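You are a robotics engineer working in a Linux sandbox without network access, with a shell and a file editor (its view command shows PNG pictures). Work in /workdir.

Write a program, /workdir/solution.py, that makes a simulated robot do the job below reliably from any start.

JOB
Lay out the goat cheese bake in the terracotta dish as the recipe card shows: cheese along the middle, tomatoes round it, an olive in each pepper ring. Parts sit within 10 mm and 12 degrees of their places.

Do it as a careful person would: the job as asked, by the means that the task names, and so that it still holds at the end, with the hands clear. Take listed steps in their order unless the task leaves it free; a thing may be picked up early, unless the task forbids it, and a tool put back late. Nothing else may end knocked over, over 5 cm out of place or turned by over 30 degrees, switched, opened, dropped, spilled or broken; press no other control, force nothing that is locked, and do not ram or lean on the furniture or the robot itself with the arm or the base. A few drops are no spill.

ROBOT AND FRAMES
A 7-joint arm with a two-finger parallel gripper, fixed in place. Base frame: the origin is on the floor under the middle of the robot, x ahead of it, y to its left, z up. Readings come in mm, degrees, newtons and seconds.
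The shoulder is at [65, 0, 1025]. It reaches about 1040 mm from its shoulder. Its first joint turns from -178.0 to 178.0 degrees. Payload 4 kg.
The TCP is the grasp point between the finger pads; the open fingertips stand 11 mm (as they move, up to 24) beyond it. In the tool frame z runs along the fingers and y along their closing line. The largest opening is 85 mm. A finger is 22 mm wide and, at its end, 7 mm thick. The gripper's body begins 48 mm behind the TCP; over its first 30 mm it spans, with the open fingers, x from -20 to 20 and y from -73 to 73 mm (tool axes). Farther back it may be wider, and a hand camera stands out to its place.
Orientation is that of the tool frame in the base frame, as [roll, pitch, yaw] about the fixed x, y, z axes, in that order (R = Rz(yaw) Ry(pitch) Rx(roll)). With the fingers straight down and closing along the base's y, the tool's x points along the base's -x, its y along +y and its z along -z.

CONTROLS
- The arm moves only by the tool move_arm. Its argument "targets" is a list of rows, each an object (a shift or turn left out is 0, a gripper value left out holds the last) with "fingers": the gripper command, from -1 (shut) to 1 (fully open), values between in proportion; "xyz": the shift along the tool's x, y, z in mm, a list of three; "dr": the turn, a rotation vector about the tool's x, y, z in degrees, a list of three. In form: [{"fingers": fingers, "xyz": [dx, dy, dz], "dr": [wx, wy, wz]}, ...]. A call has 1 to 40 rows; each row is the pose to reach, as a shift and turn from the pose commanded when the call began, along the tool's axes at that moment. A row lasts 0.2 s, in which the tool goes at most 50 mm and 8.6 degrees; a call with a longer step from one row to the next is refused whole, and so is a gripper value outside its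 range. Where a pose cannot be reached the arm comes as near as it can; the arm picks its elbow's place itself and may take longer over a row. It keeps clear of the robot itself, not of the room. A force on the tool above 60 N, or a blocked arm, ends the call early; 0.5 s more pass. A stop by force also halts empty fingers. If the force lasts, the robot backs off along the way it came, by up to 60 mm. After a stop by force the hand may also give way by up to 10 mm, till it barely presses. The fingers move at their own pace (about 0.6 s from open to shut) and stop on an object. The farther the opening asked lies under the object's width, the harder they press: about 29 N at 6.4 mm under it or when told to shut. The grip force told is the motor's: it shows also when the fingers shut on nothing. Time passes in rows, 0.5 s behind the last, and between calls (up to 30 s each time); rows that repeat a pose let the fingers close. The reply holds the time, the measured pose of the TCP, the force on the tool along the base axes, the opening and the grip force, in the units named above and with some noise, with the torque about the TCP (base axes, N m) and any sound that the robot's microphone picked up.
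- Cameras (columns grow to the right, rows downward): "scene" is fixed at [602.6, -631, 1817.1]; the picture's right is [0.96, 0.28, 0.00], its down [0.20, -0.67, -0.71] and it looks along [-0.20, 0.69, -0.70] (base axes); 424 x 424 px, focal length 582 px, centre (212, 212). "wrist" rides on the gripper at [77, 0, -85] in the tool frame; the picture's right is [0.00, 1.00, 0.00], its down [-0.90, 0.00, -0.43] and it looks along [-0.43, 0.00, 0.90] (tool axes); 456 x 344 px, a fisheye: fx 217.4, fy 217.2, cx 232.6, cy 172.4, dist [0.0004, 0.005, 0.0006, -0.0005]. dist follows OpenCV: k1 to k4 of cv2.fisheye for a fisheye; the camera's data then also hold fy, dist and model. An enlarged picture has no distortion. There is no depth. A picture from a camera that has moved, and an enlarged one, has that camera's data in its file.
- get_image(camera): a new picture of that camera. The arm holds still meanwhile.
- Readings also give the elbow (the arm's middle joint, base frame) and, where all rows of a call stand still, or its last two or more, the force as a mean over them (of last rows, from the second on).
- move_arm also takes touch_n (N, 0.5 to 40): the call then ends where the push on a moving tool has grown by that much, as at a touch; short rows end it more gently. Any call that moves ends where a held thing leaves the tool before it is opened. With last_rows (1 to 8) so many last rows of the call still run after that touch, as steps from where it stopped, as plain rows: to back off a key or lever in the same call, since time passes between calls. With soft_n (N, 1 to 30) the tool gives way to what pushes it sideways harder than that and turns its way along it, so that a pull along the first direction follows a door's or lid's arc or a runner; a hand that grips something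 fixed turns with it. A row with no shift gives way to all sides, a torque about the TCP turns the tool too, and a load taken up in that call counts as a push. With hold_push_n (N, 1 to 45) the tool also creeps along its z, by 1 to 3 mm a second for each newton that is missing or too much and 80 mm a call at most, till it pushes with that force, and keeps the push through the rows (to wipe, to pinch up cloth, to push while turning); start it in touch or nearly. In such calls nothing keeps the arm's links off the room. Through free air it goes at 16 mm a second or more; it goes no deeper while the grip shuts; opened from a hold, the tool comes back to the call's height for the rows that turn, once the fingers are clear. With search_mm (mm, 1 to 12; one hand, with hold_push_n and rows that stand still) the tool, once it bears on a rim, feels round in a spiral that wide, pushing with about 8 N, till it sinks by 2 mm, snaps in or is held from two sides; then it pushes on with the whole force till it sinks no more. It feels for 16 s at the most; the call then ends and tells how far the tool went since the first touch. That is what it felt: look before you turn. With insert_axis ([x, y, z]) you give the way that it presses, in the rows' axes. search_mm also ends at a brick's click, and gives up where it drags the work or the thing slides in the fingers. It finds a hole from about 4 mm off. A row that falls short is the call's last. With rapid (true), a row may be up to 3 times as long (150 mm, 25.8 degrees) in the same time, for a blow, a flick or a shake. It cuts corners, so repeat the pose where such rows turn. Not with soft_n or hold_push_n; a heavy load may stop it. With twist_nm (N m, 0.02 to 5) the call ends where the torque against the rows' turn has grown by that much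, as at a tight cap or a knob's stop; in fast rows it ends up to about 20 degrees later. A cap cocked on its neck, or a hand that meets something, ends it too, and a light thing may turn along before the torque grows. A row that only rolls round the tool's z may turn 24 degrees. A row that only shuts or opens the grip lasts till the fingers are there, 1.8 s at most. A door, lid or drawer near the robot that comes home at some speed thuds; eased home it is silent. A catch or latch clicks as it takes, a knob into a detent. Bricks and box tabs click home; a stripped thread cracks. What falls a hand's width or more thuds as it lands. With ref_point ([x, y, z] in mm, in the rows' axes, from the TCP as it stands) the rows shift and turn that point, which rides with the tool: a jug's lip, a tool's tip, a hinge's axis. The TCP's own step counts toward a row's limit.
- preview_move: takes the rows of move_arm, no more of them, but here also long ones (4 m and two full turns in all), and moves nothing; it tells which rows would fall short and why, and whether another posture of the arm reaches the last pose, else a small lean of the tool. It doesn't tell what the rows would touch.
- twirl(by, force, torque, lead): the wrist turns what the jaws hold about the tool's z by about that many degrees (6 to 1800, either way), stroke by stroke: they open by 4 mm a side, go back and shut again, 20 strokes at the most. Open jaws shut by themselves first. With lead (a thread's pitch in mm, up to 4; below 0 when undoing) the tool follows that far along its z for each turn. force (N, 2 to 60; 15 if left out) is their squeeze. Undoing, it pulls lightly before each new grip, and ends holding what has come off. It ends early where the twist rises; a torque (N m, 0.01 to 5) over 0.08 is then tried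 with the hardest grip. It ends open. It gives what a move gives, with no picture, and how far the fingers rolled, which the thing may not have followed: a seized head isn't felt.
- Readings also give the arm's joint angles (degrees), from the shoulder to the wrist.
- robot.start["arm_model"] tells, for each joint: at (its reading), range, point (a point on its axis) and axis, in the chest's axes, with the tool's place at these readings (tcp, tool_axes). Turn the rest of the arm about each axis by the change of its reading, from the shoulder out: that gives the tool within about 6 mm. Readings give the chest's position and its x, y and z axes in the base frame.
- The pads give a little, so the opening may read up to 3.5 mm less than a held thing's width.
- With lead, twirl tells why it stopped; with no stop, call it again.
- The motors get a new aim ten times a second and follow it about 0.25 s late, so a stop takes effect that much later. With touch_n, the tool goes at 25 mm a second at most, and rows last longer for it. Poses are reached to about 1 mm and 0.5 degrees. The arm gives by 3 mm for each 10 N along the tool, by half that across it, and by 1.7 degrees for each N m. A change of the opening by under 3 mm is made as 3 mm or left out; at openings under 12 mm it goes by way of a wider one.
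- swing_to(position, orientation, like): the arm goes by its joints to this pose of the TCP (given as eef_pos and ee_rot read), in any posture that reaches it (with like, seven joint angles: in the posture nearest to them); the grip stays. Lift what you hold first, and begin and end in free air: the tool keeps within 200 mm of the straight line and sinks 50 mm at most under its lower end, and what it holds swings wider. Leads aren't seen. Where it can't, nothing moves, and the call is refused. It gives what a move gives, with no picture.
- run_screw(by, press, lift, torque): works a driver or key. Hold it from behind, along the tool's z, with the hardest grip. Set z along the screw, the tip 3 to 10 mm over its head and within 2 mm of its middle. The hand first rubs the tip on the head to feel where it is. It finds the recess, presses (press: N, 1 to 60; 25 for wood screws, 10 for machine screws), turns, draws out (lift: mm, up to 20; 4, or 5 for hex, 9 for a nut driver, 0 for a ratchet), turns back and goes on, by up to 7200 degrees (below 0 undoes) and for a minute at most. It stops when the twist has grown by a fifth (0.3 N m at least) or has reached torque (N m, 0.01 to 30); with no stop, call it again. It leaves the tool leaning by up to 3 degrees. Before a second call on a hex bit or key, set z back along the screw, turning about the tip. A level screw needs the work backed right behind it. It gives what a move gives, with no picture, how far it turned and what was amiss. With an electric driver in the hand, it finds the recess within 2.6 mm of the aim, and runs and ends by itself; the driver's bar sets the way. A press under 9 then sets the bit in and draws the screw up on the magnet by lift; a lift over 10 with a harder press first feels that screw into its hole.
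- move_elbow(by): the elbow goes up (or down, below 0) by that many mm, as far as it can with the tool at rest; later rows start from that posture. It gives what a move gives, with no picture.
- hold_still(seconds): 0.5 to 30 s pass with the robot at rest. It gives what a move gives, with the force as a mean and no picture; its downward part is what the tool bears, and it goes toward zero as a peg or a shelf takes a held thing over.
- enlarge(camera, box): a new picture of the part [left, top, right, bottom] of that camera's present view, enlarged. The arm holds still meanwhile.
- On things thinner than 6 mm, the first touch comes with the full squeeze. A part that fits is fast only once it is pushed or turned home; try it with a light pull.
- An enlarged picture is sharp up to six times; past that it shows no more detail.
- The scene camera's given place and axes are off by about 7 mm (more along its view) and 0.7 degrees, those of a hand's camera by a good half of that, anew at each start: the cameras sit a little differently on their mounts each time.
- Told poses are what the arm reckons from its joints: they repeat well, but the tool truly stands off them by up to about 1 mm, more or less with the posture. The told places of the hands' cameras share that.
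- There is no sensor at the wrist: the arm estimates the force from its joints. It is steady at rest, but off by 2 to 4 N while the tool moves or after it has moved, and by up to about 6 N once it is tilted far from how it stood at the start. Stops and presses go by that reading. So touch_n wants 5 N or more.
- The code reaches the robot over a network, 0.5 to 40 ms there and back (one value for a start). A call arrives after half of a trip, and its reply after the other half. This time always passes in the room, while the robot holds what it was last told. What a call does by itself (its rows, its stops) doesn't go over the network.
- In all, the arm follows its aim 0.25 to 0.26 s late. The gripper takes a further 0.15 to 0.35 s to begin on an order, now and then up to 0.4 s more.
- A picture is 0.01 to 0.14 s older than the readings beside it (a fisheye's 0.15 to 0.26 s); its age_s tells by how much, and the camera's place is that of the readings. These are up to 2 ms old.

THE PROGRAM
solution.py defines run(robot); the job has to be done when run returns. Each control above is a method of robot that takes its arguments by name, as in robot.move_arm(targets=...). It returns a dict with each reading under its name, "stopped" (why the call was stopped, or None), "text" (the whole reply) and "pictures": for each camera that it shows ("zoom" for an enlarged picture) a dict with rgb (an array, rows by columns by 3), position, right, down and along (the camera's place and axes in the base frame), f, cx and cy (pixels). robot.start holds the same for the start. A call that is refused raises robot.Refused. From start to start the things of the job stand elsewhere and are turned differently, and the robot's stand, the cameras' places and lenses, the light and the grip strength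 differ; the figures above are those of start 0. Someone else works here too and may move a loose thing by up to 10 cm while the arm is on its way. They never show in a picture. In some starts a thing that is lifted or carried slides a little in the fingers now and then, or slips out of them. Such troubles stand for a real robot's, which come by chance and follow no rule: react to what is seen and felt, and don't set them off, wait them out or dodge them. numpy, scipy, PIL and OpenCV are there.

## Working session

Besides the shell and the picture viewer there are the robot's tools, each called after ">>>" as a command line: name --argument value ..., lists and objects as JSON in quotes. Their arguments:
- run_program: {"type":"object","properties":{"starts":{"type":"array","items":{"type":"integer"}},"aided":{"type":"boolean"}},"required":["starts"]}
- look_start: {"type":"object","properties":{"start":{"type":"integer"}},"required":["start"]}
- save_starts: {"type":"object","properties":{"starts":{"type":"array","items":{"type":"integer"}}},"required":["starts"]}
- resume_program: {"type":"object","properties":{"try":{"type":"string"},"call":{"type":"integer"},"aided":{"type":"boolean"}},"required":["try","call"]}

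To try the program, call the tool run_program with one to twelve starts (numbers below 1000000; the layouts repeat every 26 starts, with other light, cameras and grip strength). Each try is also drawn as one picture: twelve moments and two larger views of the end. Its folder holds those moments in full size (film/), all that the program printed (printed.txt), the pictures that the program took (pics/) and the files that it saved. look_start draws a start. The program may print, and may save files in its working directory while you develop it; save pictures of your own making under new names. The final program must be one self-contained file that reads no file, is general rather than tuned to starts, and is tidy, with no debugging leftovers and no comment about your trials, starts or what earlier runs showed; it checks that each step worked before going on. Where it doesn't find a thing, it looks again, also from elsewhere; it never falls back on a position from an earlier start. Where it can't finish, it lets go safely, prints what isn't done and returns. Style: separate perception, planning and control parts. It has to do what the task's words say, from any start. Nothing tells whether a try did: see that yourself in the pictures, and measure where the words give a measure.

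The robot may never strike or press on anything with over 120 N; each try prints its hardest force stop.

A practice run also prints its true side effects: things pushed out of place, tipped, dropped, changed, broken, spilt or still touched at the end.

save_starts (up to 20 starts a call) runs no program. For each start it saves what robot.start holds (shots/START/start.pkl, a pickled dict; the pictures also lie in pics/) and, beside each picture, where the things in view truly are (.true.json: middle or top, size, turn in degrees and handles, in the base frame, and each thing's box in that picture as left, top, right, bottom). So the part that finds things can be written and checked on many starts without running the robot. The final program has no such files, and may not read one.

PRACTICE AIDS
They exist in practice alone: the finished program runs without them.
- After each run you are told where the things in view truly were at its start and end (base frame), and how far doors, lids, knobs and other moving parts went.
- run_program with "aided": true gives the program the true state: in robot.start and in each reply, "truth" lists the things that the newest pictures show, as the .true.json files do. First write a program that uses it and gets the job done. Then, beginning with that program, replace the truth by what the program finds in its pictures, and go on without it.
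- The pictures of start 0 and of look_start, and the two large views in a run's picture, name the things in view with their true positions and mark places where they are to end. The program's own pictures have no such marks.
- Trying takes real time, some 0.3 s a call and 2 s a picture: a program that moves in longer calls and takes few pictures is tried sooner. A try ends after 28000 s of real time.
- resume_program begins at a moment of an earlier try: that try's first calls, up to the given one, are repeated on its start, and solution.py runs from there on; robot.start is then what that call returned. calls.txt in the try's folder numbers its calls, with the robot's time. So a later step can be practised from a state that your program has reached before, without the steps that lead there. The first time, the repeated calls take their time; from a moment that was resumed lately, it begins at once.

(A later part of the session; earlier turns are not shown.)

```bash
cd /workdir; wc -l src/*.py; cat src/a_head.py src/b_perception.py
```

```text
  173 src/a_head.py
  295 src/b_perception.py
  323 src/c_fitting.py
  338 src/d_planning.py
  160 src/e_control.py
  519 src/f_job.py
 1808 total
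"""Lay out the goat cheese bake in the terracotta dish, as the recipe card shows.

Units are mm, degrees and newtons; positions are in the base frame unless noted.
The file has five parts: facts and geometry, perception, planning, control, the job.
"""
from contextlib import suppress
from dataclasses import dataclass, replace
from functools import cache, cached_property
from itertools import pairwise, product
from operator import itemgetter

import cv2
import numpy as np
from scipy import ndimage
from scipy.interpolate import CubicSpline
from scipy.spatial.transform import Rotation

# ======================================================================================
# Facts and geometry
# ======================================================================================

CHEESE, TOMATO, RING, OLIVE = "cheese round", "tomato", "pepper ring", "olive"
SIZE = {CHEESE: (48.0, 48.0, 20.0), TOMATO: (63.0, 38.5, 33.0),
        RING: (41.0, 41.0, 10.0), OLIVE: (23.0, 17.6, 17.2)}
ROUND = (CHEESE, RING)
SYMMETRY = {CHEESE: 15, RING: 15, TOMATO: 360, OLIVE: 180}  # turns that leave a part as it was

TABLE_Z = 740.0
TRAY_Z = TABLE_Z + 4
BOARD_Z = TABLE_Z + 12
SAUCE_Z = TABLE_Z + 11.3
CHEESE_TOP_Z = SAUCE_Z + SIZE[CHEESE][2]
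RIM_Z = TABLE_Z + 43
DISH_RADII = np.array([169.8, 110.7])
BOARD_SIZE = np.array([270.0, 240.0])
CARD_WIDTH, CARD_LENGTH, CARD_SLOPE = 432.0, 305.0, np.radians(60)

SHOULDER = np.array([65.0, 0.0, 1025.0])
UP = np.array([0.0, 0.0, 1.0])


def wrap(angle, period=360.0):
    return (angle + period / 2) % period - period / 2


def heading(angle):
    return np.array([np.cos(np.radians(angle)), np.sin(np.radians(angle)), 0.0])


def bearing(vector):
    return np.degrees(np.arctan2(vector[1], vector[0]))


def unit(vectors):
    return vectors / (np.linalg.norm(vectors, axis=-1, keepdims=True) + 1e-12)


def turn(rotation_vector):
    return Rotation.from_rotvec(rotation_vector, degrees=True).as_matrix()


def turn_vector(matrix):
    return Rotation.from_matrix(matrix).as_rotvec(degrees=True)


def tilt_to(direction):
    """The shortest turn that takes the vertical to this direction, as a rotation vector."""
    axis = np.cross(UP, direction)
    return unit(axis) * np.degrees(np.arctan2(np.linalg.norm(axis), direction[2]))


def spacing(a, b):
    """Distance between two points as seen from above."""
    return float(np.hypot(a[0] - b[0], a[1] - b[1]))


def grid(*axes):
    return np.stack(np.meshgrid(*axes, indexing="ij"), -1).reshape(-1, len(axes))


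@dataclass(frozen=True, eq=False)
class Frame:
    """A position with three axes (the columns of `axes`)."""
    origin: np.ndarray
    axes: np.ndarray

    @staticmethod
    def level(x, y, z, yaw):
        return Frame(np.array([x, y, z], float), turn(UP * yaw))

    @property
    def yaw(self):
        return bearing(self.axes[:, 0])

    @property
    def tilt(self):
        return np.degrees(np.arccos(min(1.0, abs(self.axes[2, 2]))))

    def outer(self, points):
        return np.asarray(points, float) @ self.axes.T + self.origin

    def inner(self, points):
        return (np.asarray(points, float) - self.origin) @ self.axes

    def shifted(self, shift):
        return Frame(self.origin + shift, self.axes)

    def inverse(self):
        return Frame(-self.origin @ self.axes, self.axes.T)

    def __matmul__(self, other):
        return Frame(self.outer(other.origin), self.axes @ other.axes)


@dataclass(frozen=True, eq=False)
class Part:
    """A piece of food. Its frame lies in its middle, x towards a tomato's wide end."""
    kind: str
    frame: Frame
    score: float = 0.0

    @property
    def centre(self):
        return self.frame.origin

    @property
    def foot(self):
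        """The height of its lowest point."""
        half, rise = np.array(SIZE[self.kind]) / 2, self.frame.axes[2]
        if self.kind in ROUND:
            return self.centre[2] - half[0] * np.hypot(*rise[:2]) - half[2] * abs(rise[2])
        return self.centre[2] - np.linalg.norm(half * rise)

    @property
    def on_edge(self):
        return self.kind in ROUND and self.frame.tilt > 50

    @property
    def underside(self):
        return np.r_[self.centre[:2], self.foot]


def fingertip(opening):
    """How far the fingertips stand beyond the TCP."""
    return np.sqrt(57.1 ** 2 - (opening / 2 - 4.9) ** 2) - 32.5


def finger_thickness(behind_tip):
    return np.interp(behind_tip, [5, 7, 9, 14, 20, 35, 50], [7, 10.5, 12, 13.3, 14, 20, 32])


def card_distance(card, points):
    """Distance to the recipe card and its stand. The card's frame lies in the middle of
    its foot, x pointing to its back."""
    back, across, up = np.moveaxis(card.inner(points), -1, 0)
    return np.maximum.reduce([np.abs(across) - CARD_WIDTH / 2,
                              up * np.cos(CARD_SLOPE) - back * np.sin(CARD_SLOPE),
                              up - CARD_LENGTH * np.sin(CARD_SLOPE)])


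def board_distance(board, points):
    """Distance from the cutting board's outline as seen from above, below 0 inside."""
    beyond = np.abs(board.inner(points)[..., :2]) - BOARD_SIZE / 2
    return np.linalg.norm(np.maximum(beyond, 0), axis=-1) + np.minimum(beyond.max(-1), 0)


def rim_distance(dish, points):
    """Distance from the dish's outline as seen from above, below 0 inside."""
    scaled = dish.inner(points)[..., :2] / DISH_RADII + 1e-9
    size = np.linalg.norm(scaled, axis=-1)
    return (size - 1) * size / np.linalg.norm(scaled / DISH_RADII, axis=-1)


# ======================================================================================
# Perception: pictures
# ======================================================================================

@dataclass(frozen=True, eq=False)
class View:
    """A picture with the camera's frame and, for the wrist camera, the hand in front of it.

    Its tones are logarithmic, so that shade and exposure hardly change the first two:
    redness (R over G), yellowness (G over B) and lightness (G).
    """
    picture: dict
    tones: np.ndarray
    eye: Frame
    tool: Frame = None
    opening: float = 0.0

    @staticmethod
    def of(picture, tool=None, opening=0.0):
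        red, green, blue = cv2.split(np.log(picture["rgb"].astype(np.float32) + 8))
        axes = np.column_stack([picture["right"], picture["down"], picture["along"]])
        return View(picture, cv2.merge([red - green, green - blue, green]),
                    Frame(np.array(picture["position"], float), axes), tool, opening)

    def remounted(self, mount):
        return replace(self, eye=self.eye @ mount)

    def project(self, points):
        lens, local = self.picture, self.eye.inner(points)
        aside = np.linalg.norm(local[..., :2], axis=-1, keepdims=True) + 1e-9
        angle = np.arctan2(aside, local[..., 2:])
        if lens.get("model") == "fisheye":
            radius = angle * np.polyval([*lens["dist"][::-1], 1], angle ** 2)
        else:
            radius = np.tan(np.minimum(angle, 1.5))
        focal = [lens["f"], lens.get("fy", lens["f"])]
        return local[..., :2] / aside * radius * focal + [lens["cx"], lens["cy"]]

    def pixels_per_mm(self, point):
        return self.picture["f"] / np.linalg.norm(point - self.eye.origin)

    def shows(self, points):
        """Whether these points are in the picture and not behind the hand."""
        pixels = self.project(points)
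        shown = np.all((pixels > 3) & (pixels < np.array(self.tones.shape[1::-1]) - 4), -1)
        if self.tool is None:
            return shown
        shown &= unit(self.eye.inner(points))[..., 2] > 0.55
        eye = self.tool.inner(self.eye.origin)
        ray = self.tool.inner(points) - eye
        for face in (12, 0, -12):
            share = (face - eye[0]) / np.minimum(ray[..., 0], -1e-6)
            aside = np.abs(eye[1] + share * ray[..., 1]) - self.opening / 2
            behind = fingertip(self.opening) - eye[2] - share * ray[..., 2]
            on_finger = (behind > -3) & (aside > -2) & (aside < finger_thickness(behind + 6) + 6)
            shown &= ~((share < 1) & (on_finger | (behind > 48)))
        return shown


def sample(image, pixels):
    """The image's values at these pixels, given as an array of any shape by 2."""
    flat = pixels.reshape(-1, 2).astype(np.float32)
    rows = np.resize(flat, (len(flat) // 1024 + 1, 1024, 2))
    values = cv2.remap(image, rows, None, cv2.INTER_LINEAR, borderMode=cv2.BORDER_REPLICATE)
    values = values.reshape(-1, *image.shape[2:])[:len(flat)]
    return values.reshape(pixels.shape[:-1] + image.shape[2:])


def ramp(values, low, high):
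    return np.clip((values - low) / (high - low), 0, 1).astype(np.float32)


def slopes(image, blur):
    """The image's gradient as complex numbers."""
    smooth = cv2.GaussianBlur(image, (0, 0), blur)
    return (cv2.Sobel(smooth, -1, 1, 0) + 1j * cv2.Sobel(smooth, -1, 0, 1)) / 8


# ======================================================================================
# Perception: finding things roughly
# ======================================================================================

LEAST_LIKENESS = {CHEESE: 0.42, TOMATO: 0.45, RING: 0.25, OLIVE: 0.4}
SURE_LIKENESS = {CHEESE: 0.6, TOMATO: 0.7, RING: 0.5, OLIVE: 0.62}


def find_card(view):
    """The frame of the recipe card, a white sloping rectangle, or None."""
    white = view.picture["rgb"].min(2).astype(np.float32)
    white = np.minimum(white / np.percentile(white, 97), 1)

    def border(poses, inset):
        across = np.linspace(-1, 1, 9) * (CARD_WIDTH / 2 - 20)
        along = np.linspace(20, CARD_LENGTH - 20, 7)
        u, v = np.r_[grid(across, [inset, CARD_LENGTH - inset]),
                     grid(np.array([-1, 1]) * (CARD_WIDTH / 2 - inset), along)].T
        flat = poses[:, :1] + 1j * poses[:, 1:2] + np.exp(1j * np.radians(poses[:, 2:])) * (
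            v * np.cos(CARD_SLOPE) + 1j * u)
        height = np.broadcast_to(TABLE_Z + 3 + v * np.sin(CARD_SLOPE), flat.shape)
        return np.stack([flat.real, flat.imag, height], -1)

    def best(poses, image, inset):
        inside, outside = (border(poses, side * inset) for side in (1, -1))
        step = sample(image, view.project(inside)) - sample(image, view.project(outside))
        scores = (np.clip(step, -0.35, 0.35) * (view.shows(inside) & view.shows(outside))).mean(1)
        return poses[scores.argmax()], scores.max()

    poses = np.array([[*(SHOULDER + radius * heading(side))[:2], side + skew]
                      for radius in range(450, 1000, 20)
                      for side in np.arange(-105, 105, np.degrees(20 / radius))
                      for skew in range(-35, 36, 5)])
    blank = cv2.GaussianBlur(cv2.morphologyEx(white, cv2.MORPH_CLOSE, np.ones((7, 7))), (0, 0), 2)
    pose, score = best(poses, blank, 18)
    for inset, step in ((10, 4), (5, 1.5)):
        nearby = grid(*[np.arange(-6, 7)] * 3) * [step, step, step / 4]
        pose, score = best(pose + nearby, white, inset)
    return Frame.level(pose[0], pose[1], TABLE_Z + 3, pose[2]) if score > 0.1 else None


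def wood_tone(view, card):
    """The table's colour, taken in front of the card. Other colours are judged against it."""
    points = card.outer(grid(np.arange(-120, -10, 5), np.arange(-450, 450, 5), [0]))
    tones = sample(view.tones, view.project(points[view.shows(points)]))
    return (np.median(tones, 0) * [1, 1, 0]).astype(np.float32)


@dataclass(frozen=True, eq=False)
class TopView:
    """A square of the table, redrawn from one picture as if seen from straight above."""
    CELL = 2.0
    points: np.ndarray
    tones: np.ndarray
    shown: np.ndarray

    @staticmethod
    def of(view, centre, reach, height, card, wood):
        steps = np.arange(-reach, reach + 1, TopView.CELL)
        x, y = np.meshgrid(centre[0] + steps, centre[1] + steps)
        points = np.stack([x, y, np.full_like(x, height)], -1)
        shown = view.shows(points)
        for share in (0, 0.15, 0.3, 0.45):
            shown &= card_distance(card, points + share * (view.eye.origin - points)) > 8
        blur = max(0.3, 0.5 * TopView.CELL * view.pixels_per_mm(centre))
        tones = sample(cv2.GaussianBlur(view.tones, (0, 0), blur), view.project(points))
        return TopView(points, tones - wood, shown)

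    @staticmethod
    def band(inner, outer):
        reach = int(outer / TopView.CELL)
        y, x = np.mgrid[-reach:reach + 1, -reach:reach + 1] * TopView.CELL
        return (np.hypot(x, y) >= inner) & (np.hypot(x, y) <= outer), x + 1j * y

    def mean(self, image, inner, outer):
        """The image's mean between two distances from each cell."""
        band, _ = self.band(inner, outer)
        return cv2.filter2D(image.astype(np.float32), -1, band / band.sum())

    def morph(self, image, operation, radius):
        return cv2.morphologyEx(image.astype(np.float32), operation,
                                self.band(0, radius)[0].astype(np.uint8))

    @cached_property
    def edges(self):
        """The direction across any edge at each cell, as a complex number squared."""
        square = (slopes(self.tones, 0.7) ** 2).sum(-1)
        return square / (np.abs(square) + 0.012 ** 2) * self.shown

    def follows(self, band, across):
        """How well the edges round each cell follow a band with these directions across it."""
        wanted = band * np.exp(2j * np.angle(across)) / band.sum()
        return (cv2.filter2D(self.edges.real, -1, wanted.real)
                + cv2.filter2D(self.edges.imag, -1, wanted.imag))

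    def roundness(self, radius):
        return self.follows(*self.band(radius - 2.5, radius + 2.5))

    def squareness(self, length, width):
        """How well the edges round each cell follow such a rectangle, turned any way."""
        scores, offset = [], self.band(0, length / 2 + 4)[1]
        for along in np.exp(1j * np.radians(range(0, 180, 15))):
            local = offset / along
            past_end, past_side = np.abs(local.real) - length / 2, np.abs(local.imag) - width / 2
            scores.append(self.follows(np.abs(np.maximum(past_end, past_side)) <= 2.5,
                                       along * np.where(past_end > past_side, 1, 1j)))
        return np.max(scores, 0)

    def likeness(self, kind):
        """How much each cell looks like the middle of such a part, up to about 1."""
        red, yellow, light = cv2.split(self.tones)
        green = ramp(yellow - red, 0.08, 0.22) * ramp(light, 3.0, 3.5) * self.shown
        no_ring = ramp(-self.mean(green, 10, 22), -0.25, -0.1)
        if kind == CHEESE:
            white = ramp(-red - yellow, 0.06, 0.18) * ramp(light, 4.2, 4.5)
            flat_or_on_edge = np.maximum(self.roundness(24), 0.8 * self.squareness(48, 20))
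            return flat_or_on_edge * ramp(self.mean(white, 0, 19), 0.1, 0.5) * no_ring
        if kind == RING:
            return 1.5 * (self.mean(green, 13, 22) - self.mean(green, 27, 33)
                          - 0.5 * self.mean(green, 0, 6))
        if kind == TOMATO:
            usual = cv2.medianBlur((255 * ramp(red, 0, 2.55)).astype(np.uint8), 55) / 100
            ripe = ramp(red - usual, 0.15, 0.5) * ramp(red - yellow, 0.15, 0.35) * self.shown
            return self.mean(ripe, 0, 17) - self.mean(ripe, 36, 42)
        dark = ramp(self.morph(light + 0.5 * yellow, cv2.MORPH_BLACKHAT, 16), 0.2, 0.7)
        streak = cv2.dilate(self.mean(dark, 0, 4), self.band(17, 20)[0].astype(np.uint8))
        return ((self.mean(dark, 0, 7) - 0.5 * self.mean(dark, 14, 19) - 0.5 * streak) * no_ring
                * ramp(-self.mean(red + yellow, 0, 6), -0.35, -0.1)
                * ramp(self.mean(light, 16, 26), 4.0, 4.5))

    def blackness(self):
        """How much each cell looks like the middle of an olive that lies in the sauce."""
        red, yellow, light = cv2.split(self.tones)
        black = (ramp(-self.morph(light + 1.7 * red, cv2.MORPH_OPEN, 4), -4.45, -4.0)
                 * ramp(-red, -0.3, -0.15) * ramp(red - yellow, 0.05, 0.2))
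        sauce = self.mean(ramp(red, 0.1, 0.25), 12, 20)
        return (ramp(self.mean(black, 0, 7) - self.mean(black, 13, 18), 0.2, 0.55)
                * ramp(self.roundness(9), 0.2, 0.5) * ramp(sauce, 0.1, 0.3))

    def patches(self, mask, radius):
        """The outlines of the mask's patches, without anything thinner than two radii."""
        solid = self.morph(ndimage.binary_fill_holes(mask), cv2.MORPH_OPEN, radius)
        contours, _ = cv2.findContours(solid.astype(np.uint8), cv2.RETR_EXTERNAL,
                                       cv2.CHAIN_APPROX_NONE)
        return [self.points[cells[:, 0, 1], cells[:, 0, 0], :2].astype(np.float32)
                for cells in contours if len(cells) > 20]


def blend(views, measure, centre, reach, height, card, wood):
    """The mean over the views of a measure of their top views; steep views count most."""
    total = weights = 0
    for view in views:
        top = TopView.of(view, centre, reach, height, card, wood)
        steepness = unit(view.eye.origin - top.points)[..., 2]
        weight = ramp(top.mean(top.shown, 0, 16), 0.7, 1) * steepness ** 6
        total, weights = total + weight * measure(top), weights + weight
    return top, total / (weights + 0.04)


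def find_parts(views, kind, centre, reach, card, wood, dish):
    """Likely places of such parts round a centre, the likeliest first."""
    def likeness(top):
        scores = top.likeness(kind)
        if kind == OLIVE:
            scores = np.maximum(scores, top.blackness() * (rim_distance(dish, top.points) < -8))
        return top.morph(scores, cv2.MORPH_DILATE, 3)

    middle = TABLE_Z + 6 + SIZE[kind][2] / 2
    height = middle + (8 if kind == CHEESE else 0)
    top, scores = blend(views, likeness, centre, reach, height, card, wood)
    scores = cv2.GaussianBlur(scores, (0, 0), 1.5)
    peaks = (scores == ndimage.maximum_filter(scores, 17)) & (scores > LEAST_LIKENESS[kind])
    parts = [Part(kind, Frame.level(*point[:2], middle, 0), score)
             for point, score in zip(top.points[peaks], scores[peaks])]
    return sorted(parts, key=lambda part: -part.score)


def likeliest(parts, point):
    """Which of these finds is most likely the part that was last seen at this point."""
    def merit(part):
        distance = spacing(part.centre, point)
        return part.score + 0.25 * (distance < 25) - distance / 800

    return max(parts, key=merit)


def apart(part, other):
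    """Whether two finds are far enough from each other to be two things."""
    return spacing(part.centre, other.centre) > (SIZE[part.kind][1] + SIZE[other.kind][1]) / 2 - 4


def find_dish(view, centre, card, wood):
    """The frame of the dish, a large red oval, or None. The frame lies on the table."""
    top = TopView.of(view, centre, 450, RIM_Z, card, wood)
    for patch in top.patches(top.shown & (top.tones @ [1, -0.5, 0] > 0.16), 40):
        (x, y), (width, length), angle = cv2.fitEllipse(cv2.convexHull(patch))
        if np.abs(np.array([length, width]) / 2 - DISH_RADII).max() < 30:
            return Frame.level(x, y, TABLE_Z, angle + 90)
    return None


def find_board(views, centre, card, wood):
    """The frame of the cutting board, a rectangle paler than the table, or None."""
    top, pale = blend(views, lambda top: ramp(top.tones @ [-1, -1, 0], 0, 0.45),
                      centre, 700, BOARD_Z, card, wood)
    pale, points = pale[::2, ::2].astype(np.float32), top.points[::2, ::2]
    cells = grid(*[np.arange(-52, 53)] * 2, [0])[:, [1, 0, 2]] * 2 * TopView.CELL
    best, board = 0.25, None
    for yaw in range(0, 180, 3):
        outside = (np.abs(cells @ turn(UP * yaw))[:, :2] - BOARD_SIZE / 2).max(1).reshape(105, 105)
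        border = -np.sign(outside) * (np.abs(outside) < 14)
        scores = cv2.filter2D(pale, -1, 2 * border / np.abs(border).sum())
        if scores.max() > best:
            best, board = scores.max(), Frame.level(*points.reshape(-1, 3)[scores.argmax()], yaw)
    return board
```

```bash
cd /workdir; cat src/c_fitting.py
```

```text
# ======================================================================================
# Perception: fitting outlines
# ======================================================================================

DISH, BOARD, RINGED = "dish", "board", "olive in a ring"
ANGLES = np.linspace(0, 2 * np.pi, 48, endpoint=False)
SPOKES = np.column_stack([np.cos(ANGLES), np.sin(ANGLES), 0 * ANGLES])
LEVEL = 9.0

# What is greater inside a thing than outside, as weights of the tones; None for any change.
# In a ring an olive lies among dark shadows and mirrors the green all round its edge, so
# there it is told by its redness, which ends a little inside its outline.
INSIDE = {CHEESE: None, RING: None, TOMATO: (1, 0.3, -0.2), OLIVE: (-0.5, -0.5, -1),
          RINGED: (1, 0, 0), DISH: (1, 0, 0), BOARD: (-1, -1, 0.5)}
FAINT_EDGE = {CHEESE: 0.008, RING: 0.04, TOMATO: 0.04, OLIVE: 0.05,
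              RINGED: 0.02, DISH: 0.02, BOARD: 0.03}
ANY_CHANGE = np.array([1.5, 1.5, 1.0], np.float32)


def skin(length, left, right, flatness, warp=(0, 0, 0)):
    """Points on the skin of an oblong part. `left` and `right` give how far it reaches to
    either side, at even steps round its outline from the front end to the back. `warp` is
    how it slopes lengthwise and crosswise, and how it twists."""
    steps, round_about = grid(np.linspace(0, np.pi, 61), ANGLES).T
    left, right = (CubicSpline(np.linspace(0, np.pi, len(side) + 2), [0, *side, 0])(steps)
                   for side in (left, right))
    girth = (left + right) / 2
    x, y = length / 2 * np.cos(steps), (left - right) / 2 + girth * np.cos(round_about)
    z = flatness * girth * np.sin(round_about) + np.dot(warp, [x, y, x * y])
    return np.column_stack([x, y, z])


SKINS = {TOMATO: skin(61.6, [6.4, 15.8, 18.1, 18.0, 16.7, 13.1, 7.5],
                      [8.2, 15.4, 19.3, 19.4, 17.3, 14.2, 9.9], 0.76, (-0.035, -0.05, -0.005)),
         OLIVE: skin(23, [4.5, 7.7, 8.8, 7.7, 4.5], [4.5, 7.7, 8.8, 7.7, 4.5], 0.98)}
SKINS[RINGED] = SKINS[OLIVE] * (1 - 2.4 / np.array(SIZE[OLIVE]))

# The edges of the round parts: radius, height, +1 for an outer edge or -1 for a hole, and
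# between which slopes of the view onto the wall there (above 0 from outside) they show.
CIRCLES = {CHEESE: [(23.6, 8.5, 1, -9, 0), (22.4, 10, 1, 0, 9), (23.6, -8.5, 1, 0.1, 9)],
           RING: [(19.4, 5.0, 1, -9, 9), (15.1, 5.0, -1, -9, 9),
                  (20.3, -4.5, 1, 0.2, 9), (15.1, -5.0, -1, -9, -0.25)]}

# How far an outline may differ from the above: all round, then in waves along it.
BUMP_DOUBTS = {CHEESE: [0.2] + [0.7] * 6, RING: [0.2] + [0.7] * 6,
               TOMATO: [0.12], OLIVE: [0.1], RINGED: [0.2]}


def looks(kind, centre):
    """What a part looks like where it lies, as a key to the tables above."""
    return RINGED if kind == OLIVE and centre[2] > CHEESE_TOP_Z else kind


def spread(loop, toward):
    """The points of a loop, spaced evenly as seen from this direction."""
    closed = np.r_[loop, loop[:1]]
    run = np.r_[0, np.linalg.norm(np.cross(np.diff(closed, axis=0), toward), axis=1).cumsum()]
    even = np.linspace(0, run[-1], len(loop), endpoint=False)
    return np.column_stack([np.interp(even, run, values) for values in closed.T])


def outline(kind, eye):
    """The edges of a part that show from `eye`: points and their anticlockwise tangents,
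    all in the part's own frame."""
    if kind in SKINS:
        toward = unit(eye)
        side = unit(np.cross(toward, [0.6, 0.8, 0.01]))
        outward = SPOKES[:, :2] @ np.array([side, np.cross(toward, side)])
        seen = SKINS[kind] / (np.linalg.norm(eye) - SKINS[kind] @ toward)[:, None]
        points = spread(SKINS[kind][(seen @ outward.T).argmax(0)], toward)
        return points, unit(np.roll(points, -1, 0) - np.roll(points, 1, 0))
    points, tangents, face = [], [], np.copysign(1, eye[2])
    for radius, height, sense, low, high in CIRCLES[kind]:
        slope = np.clip((SPOKES @ eye - radius) / (abs(eye[2]) + 1e-6), -8, 8)
        spokes = SPOKES[(slope > low) & (slope <= high)]
        points.append(radius * spokes + face * height * UP)
        tangents.append(face * sense * np.cross(UP, spokes))
    if abs(unit(eye)[2]) < 0.7:  # seen from the side, its wall ends in two straight edges
        radius, _, half_height = np.array(SIZE[kind]) / 2
        aside = np.degrees(np.arccos(radius / np.hypot(*eye[:2])))
        for side, height in grid([-1, 1], np.arange(2, 2 * half_height - 1, 2) - half_height):
            points.append([radius * heading(bearing(eye) + side * aside) + height * UP])
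            tangents.append([side * UP])
    return np.concatenate(points), np.concatenate(tangents)


def bumped(points, bumps):
    """The points of a part's outline, moved in or out by its own size and unevenness."""
    angle = np.arctan2(points[:, 1], points[:, 0])
    waves = [np.cos(0 * angle)] + [wave(k * angle) for k in (2, 3, 4) for wave in (np.cos, np.sin)]
    return points + unit(points * [1, 1, 0]) * (bumps @ waves[:len(bumps)])[:, None]


def outward_in(view, points, tangents):
    """The pixels of edge points, and the direction out of the thing at each."""
    pixels = view.project(points)
    along = unit(view.project(points + tangents) - pixels)
    return pixels, along[:, ::-1] * [-1, 1]


@dataclass(frozen=True, eq=False)
class Edges:
    """Where a view shows an edge near each of some expected points, and how clearly."""
    view: View
    pixels: np.ndarray
    outward: np.ndarray
    weights: np.ndarray
    shown: np.ndarray
    scale: float

    @staticmethod
    def near(view, kind, points, tangents, reach):
        pixels, outward = outward_in(view, points, tangents)
        scale = view.pixels_per_mm(points.mean(0))
        steps = int(2 * reach * scale) + 7
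        offsets = np.arange(-steps, steps + 1) / 2
        line = pixels[:, None] + outward[:, None] * offsets[:, None]
        along = outward[:, None, ::-1] * [1, -1]
        profile = np.mean([sample(view.tones, line + shift * along) for shift in range(-3, 4)], 0)
        drop = -2 * ndimage.gaussian_filter1d(profile, 2, axis=1, order=1)
        strength = (np.linalg.norm(drop * ANY_CHANGE, axis=-1) if INSIDE[kind] is None
                    else np.maximum(drop @ INSIDE[kind], 0))
        clarity = strength ** 2 / (strength ** 2 + FAINT_EDGE[kind] ** 2)
        peak = strength == ndimage.maximum_filter1d(strength, 7, axis=1)
        within = np.abs(offsets) <= reach * scale + 0.5
        nearness = np.exp(-(offsets / (reach * scale + 1)) ** 2)
        merit = peak * within * clarity * strength ** 0.3 * nearness
        if kind == DISH:  # the gloss on the rim makes a second edge, a little farther in
            merit *= np.exp(offsets / scale / 3.5)
        rows, best = np.arange(len(points)), merit.argmax(1).clip(1, 2 * steps - 1)
        before, at, after = (strength[rows, best + k] for k in (-1, 0, 1))
        nudge = np.clip((after - before) / (2 * at - before - after + 1e-9) / 4, -0.25, 0.25)
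        shown = view.shows(points)
        return Edges(view, pixels + outward * (offsets[best] + nudge)[:, None], outward,
                     clarity[rows, best] * (merit.max(1) > 0) * shown, shown, scale)

    def misses(self, points, view=None):
        """How far these points lie outside the edges that were found, in mm."""
        pixels = (view or self.view).project(points)
        return ((pixels - self.pixels) * self.outward).sum(1) / self.scale


def settle(kind, views, shape, values, doubt, reaches, tolerance, aim=lambda view, values: view):
    """Change the values till the outline that they describe lies on the views' edges.

    shape(view, values) gives the outline as the view sees it now, as a function that
    returns its points and tangents for any values. `doubt` is how far each value may
    well be off. Returns the values and the share of the outline that lies on edges.
    """
    first = values = np.array(values, float)
    for reach in reaches:
        drawn = [shape(view, values) for view in views]
        found = [Edges.near(aim(view, values), kind, *draw(values), reach)
                 for view, draw in zip(views, drawn)]
        weights = np.concatenate([edges.weights for edges in found])

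        def misses(trial):
            return np.concatenate([edges.misses(draw(trial)[0], aim(view, trial))
                                   for view, draw, edges in zip(views, drawn, found)])

        for _ in range(3):
            now = misses(values)
            change = 100 * np.column_stack([misses(values + step) - now
                                            for step in np.diag(doubt) / 100])
            trust = weights / (1 + (now / max(tolerance, reach / 3)) ** 2) ** 2 / tolerance ** 2
            values = values - doubt * np.linalg.solve(
                change.T * trust @ change + np.eye(len(values)),
                change.T * trust @ now + (values - first) / doubt)
    shown = sum(edges.shown.sum() for edges in found)
    support = weights @ np.exp(-(misses(values) / (2 * tolerance)) ** 2)
    return values, support / max(shown, len(weights) / 2)


def edge_field(view, kind):
    """For each pixel the direction out of the thing, if an edge of it runs near by."""
    faint = FAINT_EDGE[kind]
    if INSIDE[kind] is None:
        square = (slopes(view.tones * ANY_CHANGE, 1.5) ** 2).sum(-1)
        edges = square / (np.abs(square) + faint ** 2)
    else:
        drop = -slopes(view.tones @ np.float32(INSIDE[kind]), 1.0)
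        edges = drop * np.abs(drop) / (np.abs(drop) ** 2 + faint ** 2)
    return cv2.merge([edges.real.astype(np.float32), edges.imag.astype(np.float32)])


def likely_frames(views, kind, centre, turns, shifts, count):
    """The best few of all these turns and shifts of a part, judged by the views' edges."""
    kind, scores = looks(kind, centre), np.zeros((len(turns), len(shifts)))
    for view in views:
        edges = cv2.GaussianBlur(edge_field(view, kind), (0, 0), view.pixels_per_mm(centre))
        moves = view.project(centre + shifts) - view.project(centre)
        for row, axes in zip(scores, turns):
            frame = Frame(centre, axes)
            points, tangents = outline(kind, frame.inner(view.eye.origin))
            pixels, outward = outward_in(view, frame.outer(points), tangents @ axes.T)
            wanted = (outward @ [1, 1j]) ** (2 if INSIDE[kind] is None else 1)
            wanted = np.column_stack([wanted.real, wanted.imag]) / len(points)
            row += sample(edges, pixels + moves[:, None]).reshape(len(shifts), -1) @ wanted.ravel()
    return [Frame(centre + shifts[scores[k].argmax()], turns[k])
            for k in np.argsort(-scores.max(1))[:count]]


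def refine_part(views, kind, frame, shift_doubt, turn_doubt):
    """Fit a part that is nearly in this frame. The doubts go along the frame's axes."""
    look = looks(kind, frame.origin)

    def posed(values):
        return frame @ Frame(values[:3], turn(values[3:6]))

    def shape(view, values):
        points, tangents = outline(look, posed(values).inner(view.eye.origin))

        def draw(trial):
            pose = posed(trial)
            return pose.outer(bumped(points, trial[6:])), tangents @ pose.axes.T
        return draw

    doubt = np.r_[shift_doubt, turn_doubt, BUMP_DOUBTS[look]]
    values, support = settle(look, views, shape, 0 * doubt, doubt, (2.5, 2.5, 2, 1.5, 1), 0.4)
    return Part(kind, posed(values), support)


def recheck_part(views, part):
    """Fit a part again that should still be as it was."""
    yaw_doubt = 0.01 if part.kind in ROUND else 5
    return refine_part(views, part.kind, part.frame, [3, 3, 0.5], [0.01, 0.01, yaw_doubt])


def rested(part, levels):
    """The part laid flat on the nearest of these levels, if it is close to lying so."""
    if part.frame.tilt > LEVEL:
        return part
    height = min(np.array(levels) + SIZE[part.kind][2] / 2, key=lambda z: abs(z - part.centre[2]))
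    if abs(height - part.centre[2]) > 8:
        height = max(part.centre[2], TABLE_Z + SIZE[part.kind][2] / 2)
    return replace(part, frame=Frame.level(*part.centre[:2], height, part.frame.yaw))


def measure_part(views, guess, levels, rises):
    """Fit a part near a guess to close views from different sides.

    `levels` are the surfaces that it may lie on; a round part may lean from one to another.
    `rises` are the heights above the guess that are tried.
    """
    kind, steps = guess.kind, np.arange(-14, 15, 2)
    shift_doubt = [5, 5, 5 if len(rises) > 1 else 0.5]

    def fits(turns, turn_doubt, rises):
        frames = likely_frames(views, kind, guess.centre, turns, grid(steps, steps, rises), 4)
        return [refine_part(views, kind, frame, shift_doubt, turn_doubt) for frame in frames]

    def merit(part):
        off_level = np.abs(np.array(levels) + SIZE[kind][2] / 2 - part.centre[2]).min()
        return part.score + 0.07 * (part.frame.tilt < LEVEL and off_level < 4.5)

    if kind not in ROUND:
        turns = [turn(UP * yaw) for yaw in range(0, SYMMETRY[kind], 15)]
        found = fits(turns, [0.01, 0.01, 10], rises)
    else:
        found = [fits([np.eye(3)], [0.01] * 3, rises[k:k + 3])[0] for k in range(0, len(rises), 3)]
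        if len(levels) > 1:
            turns = [turn(tilt * heading(side)) for tilt, step in ((12, 45), (22, 30), (33, 24))
                     for side in range(0, 360, step)]
            found += fits(turns, [10, 10, 0.01], rises)
        if len(rises) > 1 and max(map(merit, found)) < 0.75:  # it may have fallen on its edge
            turns = [turn(tilt * heading(side)) for tilt, end in ((54, 360), (72, 360), (90, 180))
                     for side in range(0, end, 15)]
            found += fits(turns, [10, 10, 0.01], rises + (SIZE[kind][0] - SIZE[kind][2]) / 2)
    return rested(max(found, key=merit), levels)


def rim_shape(values):
    """The dish's outline for the values x, y and yaw."""
    dish = Frame.level(values[0], values[1], RIM_Z + 0.5, values[2])
    spokes = np.r_[SPOKES, SPOKES @ turn(UP * 180 / len(SPOKES))]
    radii = np.r_[DISH_RADII, 0]
    return dish.outer(spokes * radii), unit(np.cross(UP, spokes) * radii) @ dish.axes.T


def measure_dish(views, dish):
    """Fit the dish's rim. Returns its frame and how well the views bear it out."""
    values, support = settle(DISH, views, lambda *_: rim_shape, [*dish.origin[:2], dish.yaw],
                             np.array([10, 10, 5.0]), (8, 4, 2), 0.5)
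    return Frame.level(values[0], values[1], TABLE_Z, values[2]), support


def dish_stands(view, dish):
    """Whether the part of the rim that this view shows is where the dish should be."""
    seen, support = measure_dish([view], dish)
    rim, _ = rim_shape([*seen.origin[:2], seen.yaw])
    shown = view.shows(rim)
    return (support > min(0.38, 0.76 * shown.mean())
            and np.abs(rim_distance(dish, rim[shown])).mean() < 4)


def measure_mount(views, dish):
    """How the wrist camera sits off its told place, from views of the dish's rim."""
    def mount(values):
        return Frame(values[3:6], turn(values[6:]))

    guess = [*dish.origin[:2], dish.yaw] + [0] * 6
    doubt = np.array([20, 20, 5, 4, 4, 4, 0.5, 0.5, 0.5])
    values, support = settle(DISH, views, lambda *_: rim_shape, guess, doubt, (12, 8, 5, 3, 2), 0.5,
                             lambda view, values: view.remounted(mount(values)))
    return mount(values), Frame.level(values[0], values[1], TABLE_Z, values[2]), support


def measure_board(views, board):
    """Fit the edges of the cutting board."""
    steps = np.linspace(-0.45, 0.45, 16)
    side = np.column_stack([0 * steps + 0.5, steps, 0 * steps])
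    points = np.concatenate([side @ turn(UP * 90 * k).T for k in range(4)])
    tangents = np.repeat([heading(90 * k + 90) for k in range(4)], len(steps), 0)

    def draw(values):
        frame = Frame.level(values[0], values[1], BOARD_Z, values[2])
        return frame.outer(points * [*BOARD_SIZE, 0]), tangents @ frame.axes.T

    values, _ = settle(BOARD, views, lambda *_: draw, [*board.origin[:2], board.yaw],
                       np.array([10, 10, 3.0]), (10, 6, 3), 1.0)
    return Frame.level(values[0], values[1], BOARD_Z, values[2])
```

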